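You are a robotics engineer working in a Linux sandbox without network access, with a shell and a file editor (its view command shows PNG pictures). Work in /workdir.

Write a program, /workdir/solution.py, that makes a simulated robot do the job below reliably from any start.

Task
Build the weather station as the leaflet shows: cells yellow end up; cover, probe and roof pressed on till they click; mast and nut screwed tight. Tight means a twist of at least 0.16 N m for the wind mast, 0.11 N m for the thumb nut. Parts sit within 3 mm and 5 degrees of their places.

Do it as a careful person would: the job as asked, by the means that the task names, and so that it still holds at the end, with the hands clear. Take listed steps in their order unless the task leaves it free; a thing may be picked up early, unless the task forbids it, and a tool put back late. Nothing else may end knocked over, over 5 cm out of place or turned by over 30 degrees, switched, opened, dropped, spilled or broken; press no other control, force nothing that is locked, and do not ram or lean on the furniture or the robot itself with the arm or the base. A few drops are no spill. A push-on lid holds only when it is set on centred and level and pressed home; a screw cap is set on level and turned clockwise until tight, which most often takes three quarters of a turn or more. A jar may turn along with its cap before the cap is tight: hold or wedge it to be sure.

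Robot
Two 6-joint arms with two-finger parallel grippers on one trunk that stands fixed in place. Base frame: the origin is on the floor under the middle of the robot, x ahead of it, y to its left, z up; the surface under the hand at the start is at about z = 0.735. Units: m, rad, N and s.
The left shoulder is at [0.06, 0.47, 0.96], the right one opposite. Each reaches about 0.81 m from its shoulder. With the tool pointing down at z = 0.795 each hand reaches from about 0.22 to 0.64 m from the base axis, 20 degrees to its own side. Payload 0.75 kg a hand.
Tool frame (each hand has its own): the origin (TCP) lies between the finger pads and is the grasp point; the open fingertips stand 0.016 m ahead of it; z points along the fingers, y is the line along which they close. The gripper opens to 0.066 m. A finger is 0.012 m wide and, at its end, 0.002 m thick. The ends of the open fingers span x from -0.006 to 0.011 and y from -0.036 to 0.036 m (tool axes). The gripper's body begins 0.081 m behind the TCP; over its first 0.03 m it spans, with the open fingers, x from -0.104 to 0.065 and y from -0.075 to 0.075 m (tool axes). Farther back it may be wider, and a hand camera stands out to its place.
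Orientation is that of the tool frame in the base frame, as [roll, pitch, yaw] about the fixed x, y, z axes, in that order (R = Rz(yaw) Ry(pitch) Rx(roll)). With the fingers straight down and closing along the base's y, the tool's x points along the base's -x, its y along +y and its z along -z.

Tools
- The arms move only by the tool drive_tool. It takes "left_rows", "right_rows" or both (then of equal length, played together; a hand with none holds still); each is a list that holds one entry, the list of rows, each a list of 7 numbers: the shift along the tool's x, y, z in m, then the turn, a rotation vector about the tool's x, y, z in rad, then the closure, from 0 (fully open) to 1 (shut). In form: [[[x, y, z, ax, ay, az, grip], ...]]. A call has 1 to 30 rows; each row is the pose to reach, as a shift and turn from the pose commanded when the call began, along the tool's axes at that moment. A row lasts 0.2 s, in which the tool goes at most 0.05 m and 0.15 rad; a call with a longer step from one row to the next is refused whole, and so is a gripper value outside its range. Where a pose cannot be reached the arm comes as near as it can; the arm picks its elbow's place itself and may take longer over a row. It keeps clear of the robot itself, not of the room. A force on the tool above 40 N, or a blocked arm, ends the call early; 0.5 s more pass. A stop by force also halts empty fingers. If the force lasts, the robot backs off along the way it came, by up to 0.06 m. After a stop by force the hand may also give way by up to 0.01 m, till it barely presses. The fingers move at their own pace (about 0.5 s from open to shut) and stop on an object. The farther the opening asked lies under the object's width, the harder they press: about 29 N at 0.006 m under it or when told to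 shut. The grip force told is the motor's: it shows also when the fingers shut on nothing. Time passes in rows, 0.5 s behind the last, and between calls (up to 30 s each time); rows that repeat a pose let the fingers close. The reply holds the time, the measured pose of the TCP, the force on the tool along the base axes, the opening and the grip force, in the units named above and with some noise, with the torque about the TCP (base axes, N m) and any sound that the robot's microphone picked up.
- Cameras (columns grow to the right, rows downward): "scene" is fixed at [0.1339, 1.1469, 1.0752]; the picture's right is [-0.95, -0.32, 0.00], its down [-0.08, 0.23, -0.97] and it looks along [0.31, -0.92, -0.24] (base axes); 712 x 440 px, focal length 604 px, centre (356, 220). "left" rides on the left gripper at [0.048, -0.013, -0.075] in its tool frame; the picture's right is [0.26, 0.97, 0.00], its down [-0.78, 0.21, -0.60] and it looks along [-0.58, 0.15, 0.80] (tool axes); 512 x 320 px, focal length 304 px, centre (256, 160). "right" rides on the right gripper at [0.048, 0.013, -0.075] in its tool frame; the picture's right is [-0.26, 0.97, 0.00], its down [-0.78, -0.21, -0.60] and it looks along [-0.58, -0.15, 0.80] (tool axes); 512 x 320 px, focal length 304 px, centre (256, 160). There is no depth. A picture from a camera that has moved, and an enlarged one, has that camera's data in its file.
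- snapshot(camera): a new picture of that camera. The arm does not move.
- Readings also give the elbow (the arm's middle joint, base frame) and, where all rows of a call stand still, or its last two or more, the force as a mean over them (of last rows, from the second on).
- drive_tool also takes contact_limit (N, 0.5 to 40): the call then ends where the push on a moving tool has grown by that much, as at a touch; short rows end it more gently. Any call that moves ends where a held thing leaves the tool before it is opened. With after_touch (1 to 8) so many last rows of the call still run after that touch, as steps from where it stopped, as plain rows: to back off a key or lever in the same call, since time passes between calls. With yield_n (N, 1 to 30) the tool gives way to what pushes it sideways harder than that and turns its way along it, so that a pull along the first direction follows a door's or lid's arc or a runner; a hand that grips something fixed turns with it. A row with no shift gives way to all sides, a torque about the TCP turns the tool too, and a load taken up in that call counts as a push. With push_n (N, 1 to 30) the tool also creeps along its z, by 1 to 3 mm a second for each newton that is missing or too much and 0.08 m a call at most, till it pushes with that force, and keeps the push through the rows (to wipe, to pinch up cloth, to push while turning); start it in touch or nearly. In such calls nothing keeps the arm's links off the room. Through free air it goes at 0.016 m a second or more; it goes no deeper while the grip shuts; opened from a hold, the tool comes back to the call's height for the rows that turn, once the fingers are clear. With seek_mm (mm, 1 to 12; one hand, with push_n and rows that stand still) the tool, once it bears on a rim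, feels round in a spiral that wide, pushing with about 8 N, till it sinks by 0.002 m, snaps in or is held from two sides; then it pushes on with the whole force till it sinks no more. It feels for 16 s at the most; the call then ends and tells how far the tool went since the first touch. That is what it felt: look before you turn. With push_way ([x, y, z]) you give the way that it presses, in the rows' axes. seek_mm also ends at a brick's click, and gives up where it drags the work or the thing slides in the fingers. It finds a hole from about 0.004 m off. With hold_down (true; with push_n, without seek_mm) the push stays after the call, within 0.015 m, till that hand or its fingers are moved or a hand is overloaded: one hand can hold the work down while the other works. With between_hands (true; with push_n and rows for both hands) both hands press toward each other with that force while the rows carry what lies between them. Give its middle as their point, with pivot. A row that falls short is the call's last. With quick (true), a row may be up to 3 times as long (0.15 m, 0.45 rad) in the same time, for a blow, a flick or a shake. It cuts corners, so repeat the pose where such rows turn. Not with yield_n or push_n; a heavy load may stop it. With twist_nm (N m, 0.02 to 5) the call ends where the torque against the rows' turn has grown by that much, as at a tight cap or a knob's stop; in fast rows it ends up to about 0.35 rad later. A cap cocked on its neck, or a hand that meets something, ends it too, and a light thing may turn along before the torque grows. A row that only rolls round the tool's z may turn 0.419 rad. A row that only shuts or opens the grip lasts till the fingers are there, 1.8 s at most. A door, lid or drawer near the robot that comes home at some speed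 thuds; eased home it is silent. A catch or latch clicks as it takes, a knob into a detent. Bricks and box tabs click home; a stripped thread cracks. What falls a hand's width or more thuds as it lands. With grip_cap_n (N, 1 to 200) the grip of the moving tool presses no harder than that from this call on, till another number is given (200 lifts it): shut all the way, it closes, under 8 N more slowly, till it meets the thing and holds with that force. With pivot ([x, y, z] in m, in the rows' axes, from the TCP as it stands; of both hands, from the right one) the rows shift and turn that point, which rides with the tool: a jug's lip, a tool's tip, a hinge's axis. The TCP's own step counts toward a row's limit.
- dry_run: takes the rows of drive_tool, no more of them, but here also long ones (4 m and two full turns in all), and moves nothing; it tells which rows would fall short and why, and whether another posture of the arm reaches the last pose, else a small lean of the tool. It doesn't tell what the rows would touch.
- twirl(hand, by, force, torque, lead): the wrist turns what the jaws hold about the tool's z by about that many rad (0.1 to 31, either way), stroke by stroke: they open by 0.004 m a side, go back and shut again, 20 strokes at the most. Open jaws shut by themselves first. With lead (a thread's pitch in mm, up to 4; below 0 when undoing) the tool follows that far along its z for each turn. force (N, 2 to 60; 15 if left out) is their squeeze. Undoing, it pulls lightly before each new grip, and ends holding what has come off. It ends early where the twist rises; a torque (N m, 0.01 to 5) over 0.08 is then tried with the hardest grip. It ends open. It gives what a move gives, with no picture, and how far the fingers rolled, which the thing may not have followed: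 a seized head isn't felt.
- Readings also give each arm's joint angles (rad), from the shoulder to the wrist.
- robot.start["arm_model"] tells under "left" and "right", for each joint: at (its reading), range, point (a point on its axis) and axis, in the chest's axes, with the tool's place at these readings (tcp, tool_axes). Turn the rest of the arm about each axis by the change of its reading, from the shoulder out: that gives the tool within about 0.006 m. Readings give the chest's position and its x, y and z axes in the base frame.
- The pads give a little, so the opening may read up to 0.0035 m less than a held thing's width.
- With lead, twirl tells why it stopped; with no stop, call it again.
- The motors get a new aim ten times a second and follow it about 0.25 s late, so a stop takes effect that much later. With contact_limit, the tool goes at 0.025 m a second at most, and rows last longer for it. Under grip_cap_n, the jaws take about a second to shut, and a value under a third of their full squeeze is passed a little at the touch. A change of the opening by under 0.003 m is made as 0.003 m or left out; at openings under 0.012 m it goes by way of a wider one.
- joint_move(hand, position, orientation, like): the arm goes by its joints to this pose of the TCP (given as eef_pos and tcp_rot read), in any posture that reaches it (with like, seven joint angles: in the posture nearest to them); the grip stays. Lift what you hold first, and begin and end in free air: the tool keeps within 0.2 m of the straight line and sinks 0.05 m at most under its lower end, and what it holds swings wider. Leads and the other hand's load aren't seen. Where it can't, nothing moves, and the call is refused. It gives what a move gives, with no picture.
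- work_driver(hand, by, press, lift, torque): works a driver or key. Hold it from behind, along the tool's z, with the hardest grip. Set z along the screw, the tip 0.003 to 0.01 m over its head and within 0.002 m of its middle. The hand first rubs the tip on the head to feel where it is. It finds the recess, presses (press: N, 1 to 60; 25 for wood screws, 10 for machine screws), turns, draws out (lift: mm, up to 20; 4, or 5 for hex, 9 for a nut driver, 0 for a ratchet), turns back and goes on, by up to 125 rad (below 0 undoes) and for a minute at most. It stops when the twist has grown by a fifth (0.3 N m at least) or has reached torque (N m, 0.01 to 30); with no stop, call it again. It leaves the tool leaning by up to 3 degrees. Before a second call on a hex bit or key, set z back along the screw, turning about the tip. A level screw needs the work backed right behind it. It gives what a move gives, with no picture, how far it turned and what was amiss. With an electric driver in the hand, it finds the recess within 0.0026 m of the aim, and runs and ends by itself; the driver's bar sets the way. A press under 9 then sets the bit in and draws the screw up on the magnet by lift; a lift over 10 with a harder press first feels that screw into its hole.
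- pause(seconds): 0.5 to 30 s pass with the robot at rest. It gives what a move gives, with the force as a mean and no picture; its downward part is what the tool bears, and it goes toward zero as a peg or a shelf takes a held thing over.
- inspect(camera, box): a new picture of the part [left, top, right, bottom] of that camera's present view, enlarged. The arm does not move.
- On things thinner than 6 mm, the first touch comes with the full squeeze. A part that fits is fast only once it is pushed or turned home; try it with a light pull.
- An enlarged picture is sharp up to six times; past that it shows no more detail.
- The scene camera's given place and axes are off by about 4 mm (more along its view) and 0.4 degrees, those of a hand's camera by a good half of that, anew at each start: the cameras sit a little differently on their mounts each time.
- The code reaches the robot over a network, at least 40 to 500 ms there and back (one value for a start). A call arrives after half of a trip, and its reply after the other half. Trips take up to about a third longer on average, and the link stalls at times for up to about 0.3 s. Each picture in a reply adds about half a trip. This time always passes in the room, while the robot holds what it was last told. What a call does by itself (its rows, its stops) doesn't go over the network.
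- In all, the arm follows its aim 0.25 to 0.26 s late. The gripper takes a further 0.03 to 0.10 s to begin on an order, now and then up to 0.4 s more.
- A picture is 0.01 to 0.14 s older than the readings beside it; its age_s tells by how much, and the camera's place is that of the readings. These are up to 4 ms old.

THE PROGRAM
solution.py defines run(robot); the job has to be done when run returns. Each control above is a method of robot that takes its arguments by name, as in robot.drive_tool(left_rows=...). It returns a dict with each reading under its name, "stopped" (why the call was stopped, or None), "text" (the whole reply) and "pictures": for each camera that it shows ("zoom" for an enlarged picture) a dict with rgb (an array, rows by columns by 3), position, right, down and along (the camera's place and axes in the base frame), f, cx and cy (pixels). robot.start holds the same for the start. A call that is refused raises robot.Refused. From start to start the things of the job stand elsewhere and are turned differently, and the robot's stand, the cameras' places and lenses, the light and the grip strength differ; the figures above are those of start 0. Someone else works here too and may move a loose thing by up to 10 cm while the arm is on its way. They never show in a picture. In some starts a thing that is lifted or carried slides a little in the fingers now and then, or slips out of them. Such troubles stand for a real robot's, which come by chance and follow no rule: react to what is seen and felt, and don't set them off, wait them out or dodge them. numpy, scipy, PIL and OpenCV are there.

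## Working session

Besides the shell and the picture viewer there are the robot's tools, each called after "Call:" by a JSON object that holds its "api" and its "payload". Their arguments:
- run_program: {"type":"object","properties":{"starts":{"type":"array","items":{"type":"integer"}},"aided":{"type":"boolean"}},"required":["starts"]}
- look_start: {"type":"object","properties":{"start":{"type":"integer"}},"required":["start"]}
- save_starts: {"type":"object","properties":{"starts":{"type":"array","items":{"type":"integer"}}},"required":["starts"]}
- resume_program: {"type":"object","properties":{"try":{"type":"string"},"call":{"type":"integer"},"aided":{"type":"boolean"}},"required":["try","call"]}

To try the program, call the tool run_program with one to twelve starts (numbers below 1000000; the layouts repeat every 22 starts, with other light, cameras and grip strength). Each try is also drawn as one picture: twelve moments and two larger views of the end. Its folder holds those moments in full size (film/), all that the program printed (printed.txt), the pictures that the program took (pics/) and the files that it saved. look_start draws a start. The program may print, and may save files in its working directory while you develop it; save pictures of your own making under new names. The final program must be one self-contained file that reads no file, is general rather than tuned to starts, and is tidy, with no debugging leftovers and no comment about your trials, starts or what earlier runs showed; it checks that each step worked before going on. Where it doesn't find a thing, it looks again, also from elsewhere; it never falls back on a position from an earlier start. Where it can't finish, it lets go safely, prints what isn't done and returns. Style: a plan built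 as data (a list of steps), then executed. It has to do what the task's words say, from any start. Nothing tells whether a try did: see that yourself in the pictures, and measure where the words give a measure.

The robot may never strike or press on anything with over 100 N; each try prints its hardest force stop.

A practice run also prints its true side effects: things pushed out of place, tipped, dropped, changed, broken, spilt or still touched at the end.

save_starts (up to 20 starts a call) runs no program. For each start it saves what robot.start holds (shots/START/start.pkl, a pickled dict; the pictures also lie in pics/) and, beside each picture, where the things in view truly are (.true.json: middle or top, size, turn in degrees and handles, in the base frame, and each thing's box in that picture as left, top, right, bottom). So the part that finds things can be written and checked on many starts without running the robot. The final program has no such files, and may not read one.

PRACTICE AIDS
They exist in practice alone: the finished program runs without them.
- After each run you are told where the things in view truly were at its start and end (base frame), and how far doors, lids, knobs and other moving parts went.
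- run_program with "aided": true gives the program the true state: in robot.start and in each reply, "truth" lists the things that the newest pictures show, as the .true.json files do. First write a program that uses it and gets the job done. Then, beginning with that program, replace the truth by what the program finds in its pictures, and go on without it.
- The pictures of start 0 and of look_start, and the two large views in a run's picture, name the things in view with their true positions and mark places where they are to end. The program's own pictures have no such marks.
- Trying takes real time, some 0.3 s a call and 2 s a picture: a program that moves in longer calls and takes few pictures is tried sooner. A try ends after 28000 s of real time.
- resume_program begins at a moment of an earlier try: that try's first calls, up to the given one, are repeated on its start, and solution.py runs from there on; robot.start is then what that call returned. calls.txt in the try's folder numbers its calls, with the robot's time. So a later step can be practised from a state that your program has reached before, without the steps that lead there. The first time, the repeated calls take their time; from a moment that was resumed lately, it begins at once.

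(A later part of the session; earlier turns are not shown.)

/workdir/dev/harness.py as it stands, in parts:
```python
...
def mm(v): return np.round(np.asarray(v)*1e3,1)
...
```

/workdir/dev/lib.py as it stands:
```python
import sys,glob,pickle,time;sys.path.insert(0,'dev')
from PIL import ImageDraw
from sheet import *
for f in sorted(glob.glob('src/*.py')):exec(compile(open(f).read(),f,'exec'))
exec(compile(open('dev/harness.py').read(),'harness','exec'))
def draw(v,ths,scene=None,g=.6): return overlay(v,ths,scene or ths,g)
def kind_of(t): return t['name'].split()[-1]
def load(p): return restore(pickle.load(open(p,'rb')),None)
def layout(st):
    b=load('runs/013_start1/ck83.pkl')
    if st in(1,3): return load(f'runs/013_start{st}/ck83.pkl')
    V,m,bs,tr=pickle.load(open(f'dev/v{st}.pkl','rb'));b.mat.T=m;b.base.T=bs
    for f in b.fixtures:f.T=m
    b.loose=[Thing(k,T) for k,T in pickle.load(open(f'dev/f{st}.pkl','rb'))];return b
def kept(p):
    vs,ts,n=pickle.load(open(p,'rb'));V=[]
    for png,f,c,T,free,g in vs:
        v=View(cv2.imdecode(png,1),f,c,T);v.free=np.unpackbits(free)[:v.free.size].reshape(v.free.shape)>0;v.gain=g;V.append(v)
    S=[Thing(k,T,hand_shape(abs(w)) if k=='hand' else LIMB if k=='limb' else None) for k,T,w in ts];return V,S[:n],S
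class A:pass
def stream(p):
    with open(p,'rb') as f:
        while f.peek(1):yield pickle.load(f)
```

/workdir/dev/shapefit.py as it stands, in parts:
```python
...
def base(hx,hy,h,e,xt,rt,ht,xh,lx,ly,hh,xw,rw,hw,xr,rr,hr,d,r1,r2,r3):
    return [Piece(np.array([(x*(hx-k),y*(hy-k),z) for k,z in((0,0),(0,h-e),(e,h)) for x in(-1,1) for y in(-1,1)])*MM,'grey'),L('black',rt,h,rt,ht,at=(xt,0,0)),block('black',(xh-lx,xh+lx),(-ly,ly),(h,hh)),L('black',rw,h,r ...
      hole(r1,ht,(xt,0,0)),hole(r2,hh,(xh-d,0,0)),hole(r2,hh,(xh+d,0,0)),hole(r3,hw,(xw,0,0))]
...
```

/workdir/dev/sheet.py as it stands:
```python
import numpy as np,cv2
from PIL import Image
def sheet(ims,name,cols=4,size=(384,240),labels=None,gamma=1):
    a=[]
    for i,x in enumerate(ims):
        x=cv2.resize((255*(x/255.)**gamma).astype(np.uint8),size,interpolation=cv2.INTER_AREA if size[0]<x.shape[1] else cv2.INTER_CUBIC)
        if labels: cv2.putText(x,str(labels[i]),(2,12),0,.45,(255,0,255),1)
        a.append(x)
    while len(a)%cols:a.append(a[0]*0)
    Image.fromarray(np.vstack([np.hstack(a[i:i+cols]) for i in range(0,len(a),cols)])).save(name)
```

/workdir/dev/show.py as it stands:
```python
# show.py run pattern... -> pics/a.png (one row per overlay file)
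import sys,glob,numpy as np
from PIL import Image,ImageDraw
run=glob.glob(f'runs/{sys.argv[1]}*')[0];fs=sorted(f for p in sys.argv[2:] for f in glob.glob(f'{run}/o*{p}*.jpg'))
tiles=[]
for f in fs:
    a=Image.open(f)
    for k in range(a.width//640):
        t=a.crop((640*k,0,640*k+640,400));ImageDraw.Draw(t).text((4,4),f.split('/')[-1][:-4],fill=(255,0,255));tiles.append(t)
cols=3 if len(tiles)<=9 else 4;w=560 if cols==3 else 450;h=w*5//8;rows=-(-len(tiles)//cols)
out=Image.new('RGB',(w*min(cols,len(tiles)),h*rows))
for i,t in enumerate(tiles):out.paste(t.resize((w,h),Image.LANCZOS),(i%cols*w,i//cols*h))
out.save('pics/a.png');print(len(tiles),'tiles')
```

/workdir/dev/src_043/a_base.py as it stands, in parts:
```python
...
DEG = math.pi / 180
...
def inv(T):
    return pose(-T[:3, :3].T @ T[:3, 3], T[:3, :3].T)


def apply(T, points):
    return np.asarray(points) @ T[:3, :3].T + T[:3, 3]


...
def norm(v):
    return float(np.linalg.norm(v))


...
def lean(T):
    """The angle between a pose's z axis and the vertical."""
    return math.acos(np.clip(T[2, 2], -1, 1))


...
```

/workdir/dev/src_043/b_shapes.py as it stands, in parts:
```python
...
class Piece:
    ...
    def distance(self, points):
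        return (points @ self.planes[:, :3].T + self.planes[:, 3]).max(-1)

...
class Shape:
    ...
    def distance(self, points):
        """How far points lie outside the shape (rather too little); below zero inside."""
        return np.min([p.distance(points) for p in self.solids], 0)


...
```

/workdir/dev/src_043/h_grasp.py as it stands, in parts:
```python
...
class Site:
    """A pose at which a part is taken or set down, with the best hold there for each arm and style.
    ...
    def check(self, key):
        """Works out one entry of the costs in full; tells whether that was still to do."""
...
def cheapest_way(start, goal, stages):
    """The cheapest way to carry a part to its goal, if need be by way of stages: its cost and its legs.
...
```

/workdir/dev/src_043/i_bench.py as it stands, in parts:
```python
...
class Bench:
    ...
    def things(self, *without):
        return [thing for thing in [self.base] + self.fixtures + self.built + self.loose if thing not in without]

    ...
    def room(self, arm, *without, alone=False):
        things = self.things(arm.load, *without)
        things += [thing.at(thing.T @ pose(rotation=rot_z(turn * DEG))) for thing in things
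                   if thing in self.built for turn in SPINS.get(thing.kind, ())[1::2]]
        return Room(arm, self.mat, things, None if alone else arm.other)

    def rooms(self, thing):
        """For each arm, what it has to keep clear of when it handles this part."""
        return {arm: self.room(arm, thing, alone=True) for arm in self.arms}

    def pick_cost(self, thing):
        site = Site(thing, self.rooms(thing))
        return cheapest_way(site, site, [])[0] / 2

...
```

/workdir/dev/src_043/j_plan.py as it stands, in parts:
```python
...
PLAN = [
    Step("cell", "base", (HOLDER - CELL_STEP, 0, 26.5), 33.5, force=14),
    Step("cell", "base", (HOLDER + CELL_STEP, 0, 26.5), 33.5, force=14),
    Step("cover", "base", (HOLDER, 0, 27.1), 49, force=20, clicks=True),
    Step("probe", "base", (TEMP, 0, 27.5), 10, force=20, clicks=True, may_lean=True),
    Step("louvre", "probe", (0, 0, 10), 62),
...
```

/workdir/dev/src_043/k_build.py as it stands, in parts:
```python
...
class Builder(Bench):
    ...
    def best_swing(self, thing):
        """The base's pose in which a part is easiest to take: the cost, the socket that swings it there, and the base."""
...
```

```bash
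cd /workdir && awk '/step 15 /,0' runs/043_start59/log.txt | grep -vE "trials|sight" | cut -c1-175 | awk '/STROKE 22/,0' | head -36; grep -h "check nut\|check mast" runs/043*/log.txt | awk '{print $2,$3,$4,$5,$6,$7,$8}' | tr '\n' ';'; python3 dev/show.py 043_start59 1310_done 1314_pre 1326_hover
```

```text
  STROKE 22  a=-72 0.02 miss [-0.3 -1.   0. ] end [-0.1 -0.6 -0.2] 24.60 at [3.4 1.3 3.2]
  STROKE 23  a=-72 0.04 miss [1.2 0.9 0.2] end [0.3 0.3 0.2] 24.60 at [4.3 0.6 2.8]
  STROKE 24  a=-72 0.01 miss [-0.1  0.4  2.1] end [ 0.4  0.1 -0.5] 24.60 at [4.1 0.4 2.3]
  STROKE 25  a=-72 0.07 miss [ 0.3  0.1 -0.7] end [ 0.1  0.1 -0.2] 24.60 at [4.  0.7 2. ]
  STROKE 26  a=-72 -0.04 miss [-0.4 -0.5  0.9] end [ 0.3  0.2 -0.2] 24.60 at [3.7 0.7 1.9]
  STROKE 27  a=-71 0.01 miss [ 0.3 -0.1 -0.8] end [ 0.2  0.7 -0.1] 24.60 at [4.2 0.6 1.6]
  STROKE 28  a=-72 0.01 miss [-0.4  0.7  0.7] end [ 0.2  0.2 -0.2] 24.60 at [4.1 0.4 1.3]
  STROKE 29  a=-72 0.03 miss [-0.3 -0.3  0.6] end [ 0.1 -0.2 -0.2] 24.60 at [3.7 0.8 1.1]
  STROKE 30 FIRM a=-71 0.20 miss [ 0.6 -0.2  0.6] end [ 0.5 -0.2 -0.1] 24.80 at [3.7 0.4 0.5]
  STROKE 31 FIRM a=-71 0.17 miss [-0.1  0.4 -0. ] end [ 0.3 -1.1  0.3] 24.80 at [3.8 0.9 0.6]
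  track 0.38 (0.40425531914893614, 57) base [-1.  -2.3  0. ]mm [0.  0.  0.1]deg slips [-4.9 -5.8] [1.  3.1]
check nut 0.62 [-6.7 -0.4  4. ] 4.98
hold left 51.00 Style(tilt=0.8901179185171081, roll=0, span=26, low=2.5, azimuth=None, along=None, endwise=False) 1.72 direct
pre (0.5287356321839081, 46) 0.46 [-2.  -2.1 -0.1]mm [ 0.  0. -0.]deg
    swoop [0.6 1.  0.7] [-0.6 -0.1  1.9 -2.  -2.4  1.9]
    swoop [-0.6  0.6  1. ] [-1.7  3.2 -1.9  2.3 -1.1 -2.9]
    swoop [-1.  -0.4  0. ] [ 0.7  3.1 -0.6 -3.9 -3.4  2.7]
shut 24.40 26 [0.7 0.7 0.5]mm [-0.1  0.1 -0. ]deg
  track 0.63 (0.5392156862745098, 55) base [ 2.2 -3.4 -0. ]mm [ 0.   0.  -0.2]deg slips [-0.4  3.1] [-1.2  0.8] [-2.1  2.5]
measure (0.8208955223880597, 165) 0.64 (0.691358024691358, 56) in hand [-0.9 -2.1  8.3]mm [-0.2 -2.9 -0.1]deg open False
    swoop [-5.8 -7.3 -6.5] [  7.   -9.1 -11.1   0.6  -3.8  -1.4]
    swoop [-6.6 -8.7 -1.6] [ 14.7 -13.2  -6.1   6.7  -5.6  -6.1]
    swoop [-6.8 -9.2 -2.5] [ 23.6 -16.8  -4.6   8.4  -4.2  -4.2]
    swoop [-7.6 -9.6 -3.3] [ 33.2 -21.   -2.6  10.9  -4.1  -5.3]
    swoop [-6.1 -8.1 -3.5] [ 35.  -25.   -2.4   8.6  -2.3  -3.8]
    swoop [-5.9 -7.7 -4.3] [ 35.  -28.5  -3.8  10.    0.9  -6.1]
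    swoop [-3.2 -4.3 -3.1] [ 35.  -32.6  -1.4  11.5   0.2  -5.8]
  [1334] {} stopped in row 14 (left hand): the force on the tool passed its limit at 40 N (the readings are from after the stop); the commanded pose is now the measured one st
TROUBLE nut the left arm fell short: stopped in row 14 (left hand): the force on the tool passed its limit at 40 N (the readings are from after the stop); the commanded pose i
base [0.14, 0.67]
stock 0 {'nut': 1} []
== checkpoint 1509 stock real=4989 cpu=144 sim=3354
TROUBLE nut the nut is nowhere to be seen
base [0.13, 0.69]
stock 0 {'nut': 1} []
== checkpoint 1679 stock real=5265 cpu=162 sim=3627
mast 0.84 [ 0.4 -0.6 5.5] 0.09;mast 0.77 [ 0.4 -0.3 0.4] 0.17;mast 0.88 [ 0.1 -0.2 0.4] 0.16;nut 0.84 [ 0.1 -0.2 7.7] 2.01;nut 0.85 [-0.2 -0.5 0.5] 1.26 ;mast 0.81 [ 0.4 -0.2 5.6] 0.15;mast 0.88 [ 0.4 -0.3 0.7] 0.13;mast 0.76 [ 0.2 -0.1 0.6] 0.06;nut 0.85 [-0. -0.2 7.9] 0.66 ;nut 0.87 [-0. 0.1 0.7] 0.33 ;mast 0.82 [ 0.1 -0.1 5.4] 0.22;mast 0.85 [ 0.1 -0.3 0.8] 0.15;mast 0.85 [-0.1 -0.5 0.8] 0.03 ;nut 0.92 [-0.4 -0.2 8.4] 0.55 ;nut 0.91 [-0.1 -0.3 0.5] 0.94 ;mast 0.75 [-0. -0.4 5.4] 0.34 ;mast 0.79 [ 0.3 -0.2 0.5] 0.35;mast 0.88 [-0.1 -0.4 0.6] 0.04 ;nut 0.89 [0.8 0.3 7.6] 0.36 ;nut 0.86 [ 0.3 -0.6 0.6] 1.23;mast 0.73 [-0.3 -0.5 5.5] 0.18 ;mast 0.82 [-0.5 -0.2 0.3] 0.20 ;mast 0.85 [-0.3 -0.3 0.4] 0.17 ;nut 0.82 [ 0.5 -0.1 7.8] 0.82;nut 0.86 [-0.3 -0.1 0.7] 1.50 ;mast 0.82 [ 0.2 -0.4 5.5] 0.08;mast 0.85 [ 0.1 -0.1 0.6] 0.20;mast 0.82 [ 0.4 -0.3 0.6] 0.09;nut 0.81 [-0.1 -0. 7.3] 1.34 ;nut 0.62 [-6.7 -0.4 4. ] 4.98;mast 0.89 [ 0.4 -0.6 4.9] 0.07;mast 0.90 [ 0.5 -0.3 0.6] 0.30;mast 0.89 [ 0.5 -0.3 0.6] 0.34;nut 0.90 [ 1.5 -0.5 8. ];nut 0.94 [0.1 0.4 0.3] 0.35 ;mast 0.57 [0.8 1.2 2.3] 0.42 ;mast 0.59 [0.4 0.6 3.1] 0.21 ;mast 0.54 [0.6 1.2 0.7] 0.32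 ;mast 0.73 [-0.5 -0.8 5.8] 0.07 ;mast 0.68 [ 0.3 -0.3 0.5] 0.06;mast 0.67 [ 0.4 -0.5 0.8] 0.17;nut 0.87 [ 0.5 -0.1 7.8] 1.48;nut 0.83 [-0.8 -0.1 0.6] 0.51 ;6 tiles
```

View /workdir/pics/a.png

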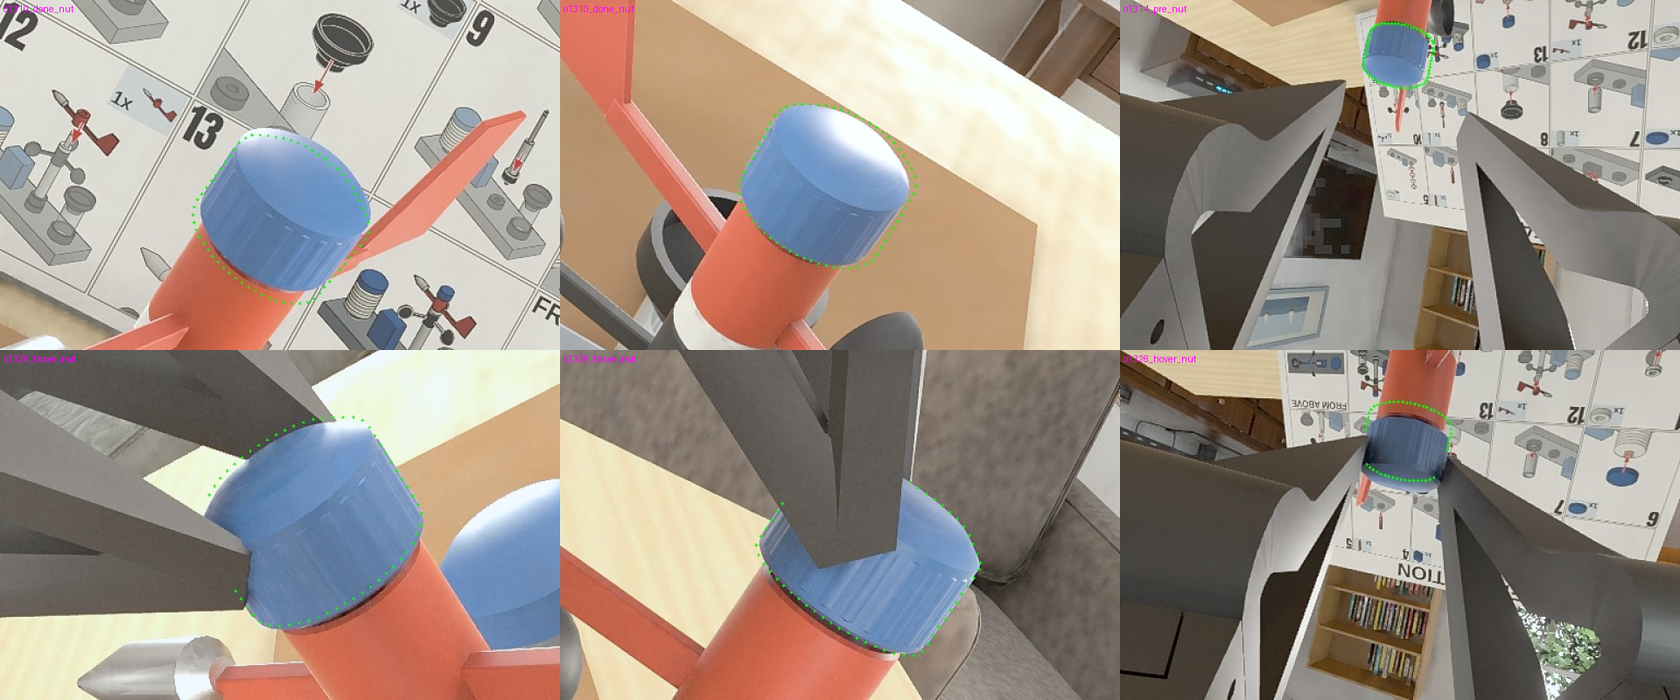

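```bash
cd /workdir
export OMP_NUM_THREADS=1 OPENBLAS_NUM_THREADS=1; cat > dev/e22.py <<'EOF'
exec(open('dev/lib.py').read())
import re
def last(run): return load(max(glob.glob(f'runs/{run}/ck*.pkl'),key=lambda f:int(re.findall(r'ck(\d+)',f)[0])))
for run,k in(('043_start56',2),('043_start53',10)):
    b=last(run);step=PLAN[k];t=[x for x in b.loose if x.kind==step.part][0]
    print(run,t.middle,t.T[:3,:3].T,'pick',b.pick_cost(t),'swing',b.best_swing(t)[:2],'base',b.base.T[:3,3])
    for o in b.things(t):
        if norm((o.middle-t.middle)[:2])<.15+o.shape.radius:
            s=Site(t,{a:b.room(a,t,o,alone=True) for a in b.arms});c,l=cheapest_way(s,s,[]);print('  without',o.kind,c/2,l and l[0][0].style)
    s=Site(t,b.rooms(t))
    for key in range(s.costs.size): s.check(key)
    for h in s.holds.values():
        if h.arm: print(h.arm.name,round(h.cost,1),h.style)
EOF
python3 dev/e22.py; python3 dev/show.py 043_start56 $(ls runs/043_start56 | grep -E "look_cover.jpg" | head -1 | sed 's/^o//;s/.jpg//')
```

```text
043_start56 [0.65 0.2  0.76] [[ 0.67  0.74 -0.02]
 [ 0.02  0.01  1.  ]
 [ 0.74 -0.67 -0.01]] pick inf swing (np.float64(inf), None) base [0.55 0.05 0.74]
  without base inf []
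  without rack inf []
  without leaflet inf []
  without cell inf []
  without cell inf []
  without probe 0.6463291701948725 Style(tilt=-0.4886921905584123, roll=0, span=46.6, low=0, azimuth=90, along=27, endwise=False)
  without louvre inf []
043_start53 [ 0.59 -0.11  0.76] [[ 1.    0.07 -0.02]
 [-0.07  1.    0.03]
 [ 0.02 -0.03  1.  ]] pick inf swing (np.float64(inf), None) base [0.53 0.09 0.74]
  without base inf []
  without stand inf []
  without peg inf []
  without leaflet inf []
  without tube inf []
  without mast 0.5640296248759783 Style(tilt=0.4886921905584123, roll=0, span=52, low=21, azimuth=None, along=None, endwise=False)
  without nut inf []
  without rotor inf []
2 tiles
```

View /workdir/runs/043_start56/film.png

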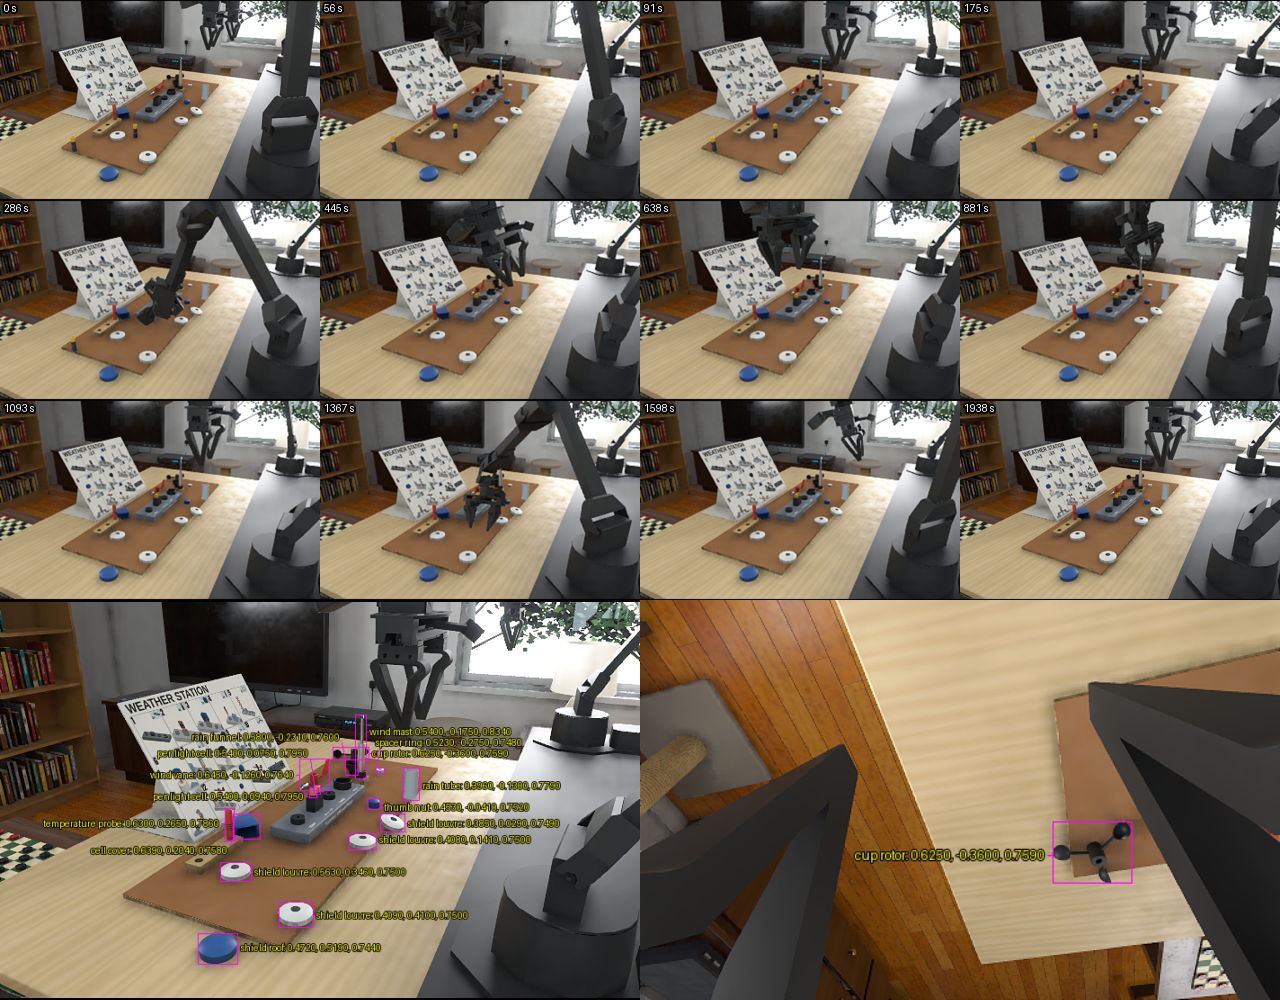

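```bash
cd /workdir && export OMP_NUM_THREADS=1 OPENBLAS_NUM_THREADS=1; cat > dev/e23.py <<'EOF'
exec(open('dev/lib.py').read())
import re
for d in sorted(glob.glob('runs/039*')+glob.glob('runs/04*')):
    prev=None;tr=None;hist=[]
    for l in open(d+'/log.txt'):
        if l.startswith('TROUBLE'): tr=l.split()[1],l[8:50].strip(),hist[-1]
        if l.startswith(('examine','pre','shut','measure','check')): hist.append(l.split()[0])
        m=re.match(r'== checkpoint (\d+) (\w+)',l)
        if m:
            if tr and prev and 'not where' in tr[1] and tr[0]!='vane' or tr and ('get' in tr[1]):
                a,b=load(f'{d}/ck{prev}.pkl'),load(f'{d}/ck{m[1]}.pkl')
                for t in b.loose:
                    o=min((x for x in a.loose if x.kind==t.kind),key=lambda x:norm(x.middle-t.middle),default=None)
                    if o and norm(o.middle-t.middle)>.008:
                        gap=min(x.shape.distance(apply(inv(x.T)@t.T,t.shape.skin)).min() for x in b.things(t))
                        print(d[5:],tr[1:],t.kind,mm(o.middle),mm(t.middle-o.middle),f'lean {lean(t.T)/DEG:.0f} gap {gap*1e3:.0f}')
            prev=m[1];tr=None
EOF
python3 dev/e23.py; grep -h "swoop" runs/043*/log.txt | python3 -c "
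import sys,re,numpy as np
M=np.array([[float(x) for x in re.findall(r'-?[\d.]+',l.split(']')[0])] for l in sys.stdin]);n=np.linalg.norm(M,axis=1);print(len(n),np.percentile(n,[50,90,99,99.5]),np.sort(n)[-20:].round(1))"; grep -B14 -A1 "TROUBLE" runs/043_start48/log.txt | grep -v "swoop\|  low" | cut -c1-170
```

```text
039_start23 ('tube the station is not where it was', 'shut') tube [411.  207.8 779.7] [ 29.2 213.9   0.6] lean 0 gap 153
039_start26 ('louvre the louvre is not where it was', 'examine') louvre [292.5 335.5 741.6] [49.9 48.3  2.5] lean 7 gap 136
039_start26 ('rotor the station is not where it was', 'measure') rotor [443.3 429.8 758.8] [ 6.5 -8.8 -0.4] lean 0 gap 114
039_start27 ('louvre the louvre is not where it was', 'pre') louvre [456.5 -27.6 751.3] [-29.3  54.6   0.1] lean 1 gap 15
039_start29 ('louvre the louvre is not where it was', 'pre') louvre [421.3 317.7 751.5] [ 89.2 -14.2  -0.6] lean 2 gap 64
039_start29 ('louvre the louvre is not where it was', 'pre') rotor [ 690.5 -373.1  754. ] [20.9 -8.3 -2.4] lean 7 gap 135
039_start29 ('rotor the fingers cannot get at the rotor', 'pre') rotor [ 322.1 -124.1  749.5] [-10.4  13.6  -0.3] lean 1 gap 104
039_start30 ('ring the ring is not where it was', 'pre') ring [ 420.4 -189.7  747.9] [ 50.8 -58.    0.9] lean 1 gap 17
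039_start32 ('louvre the louvre is not where it was', 'examine') louvre [639.6 135.8 752.1] [-13.3  35.4   0.1] lean 1 gap 21
039_start33 ('cover the cover is not where it was', 'pre') cover [727.9 421.2 759.4] [-286.2  193.3  -11.5] lean 88 gap 125
042_start35 ('roof the roof is not where it was', 'pre') roof [440.1 571.4 745. ] [-65.6  43.6  -0.4] lean 1 gap 110
042_start35 ('roof the roof is not where it was', 'pre') vane [650.1 -73.1 764.4] [ 13.1   0.9 -10.4] lean 82 gap -2
043_start48 ('tube the tube is not where it was', 'pre') vane [320.8 148.4 757.1] [52.5 -5.  -7.1] lean 72 gap 49
043_start48 ('tube the tube is not where it was', 'pre') vane [373.3 143.5 750. ] [-52.2   4.9   7.2] lean 3 gap 78
043_start52 ('roof the roof is not where it was', 'examine') roof [529.5 262.4 754.7] [59.5 33.3  0.1] lean 1 gap -0
043_start53 ('funnel the funnel is not where it was', 'pre') funnel [ 638.1 -130.9  760.3] [-44.2  25.1  -0.1] lean 0 gap 7
1532 [1.46116292 2.83019434 4.80984604 6.1595371 ] [ 4.6  4.6  4.6  4.7  4.9  5.   5.2  5.2  5.4  5.6  5.7  6.1  6.2  6.9
 10.6 10.7 11.  11.4 11.7 12.7]
lowered True False [ 0.8 -7.7 43.3]
  track 0.75 (0.73224043715847, 134) base [ 0.  -2.6  0. ]mm [0.  0.  0.1]deg slips [-0.2  0.3] [-0.6  0.3]
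  trials [0. 0. 0. 0. 0. 0. 0. 0. 0. 0. 0. 0. 0. 0. 0. 0. 0. 0. 0.]
check cover 0.00 [-0.  -0.6 -3.5] 1.13
TROUBLE cover the cover is not in its place
base [0.26, 0.74]
--
  [984] {} None heard: snap
lowered True True [-0.   0.8  0.2]
  track 0.87 (0.8977272727272727, 79) base [-0.8 -0.3  0. ]mm [ 0.   0.  -0.2]deg slips [ 2.1 -2.5] [-1.1  2. ]
  trials [0.84 0.78 0.78 0.53 0.78 0.78 0.78 0.76 0.74 0.76 0.78 0.77]
check roof 0.84 [-0.2  0.1  0.1] 1.31
plumb roof (0.8837209302325582, 114) (0.5342465753424658, 39) [-0.4 -0.7  0. ] [ 1.13 -0.03]
== checkpoint 1001 done roof real=2875 cpu=166 sim=2247
#### step 9 tube
examine tube (0.9659863945578231, 142) 0.78 [-0.6 -0.9  0.3]mm [-0.1  0.8 -0.6]deg [ 461.5 -414.9  770.2] 0.10
hold right 20.00 Style(tilt=0.3490658503988659, roll=0, span=34, low=42, azimuth=None, along=None, endwise=False) 0.14 direct
pre (0.16071428571428573, 9) 0.10 [-0.1  0.1 -0.1]mm [ 0.  0. -0.]deg
TROUBLE tube the tube is not where it was
base [0.17, 0.78]
stock 7 {} [('vane', np.float64(0.21))]
== checkpoint 1096 stock real=3025 cpu=184 sim=2420
examine tube (0.7236842105263158, 110) 0.61 [-0.5 -0.4  0.4]mm [-0.2  0.7 10. ]deg [ 461.3 -414.6  770.6] 0.03
hold right 20.00 Style(tilt=0.3490658503988659, roll=0, span=34, low=42, azimuth=None, along=None, endwise=False) 0.14 direct
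pre (0.23214285714285715, 13) 0.18 [ 0.2  0.  -0.2]mm [-0.  0. -0.]deg
TROUBLE tube the tube is not where it was
base [0.15, 0.83]
```

```bash
cd /workdir && wc -l src/*.py
```

```text
   176 src/a_base.py
   174 src/b_shapes.py
   266 src/c_fit.py
   133 src/d_calib.py
   299 src/e_search.py
   271 src/f_arm.py
   102 src/g_room.py
   248 src/h_grasp.py
   215 src/i_bench.py
    48 src/j_plan.py
   532 src/k_build.py
  2464 total
```

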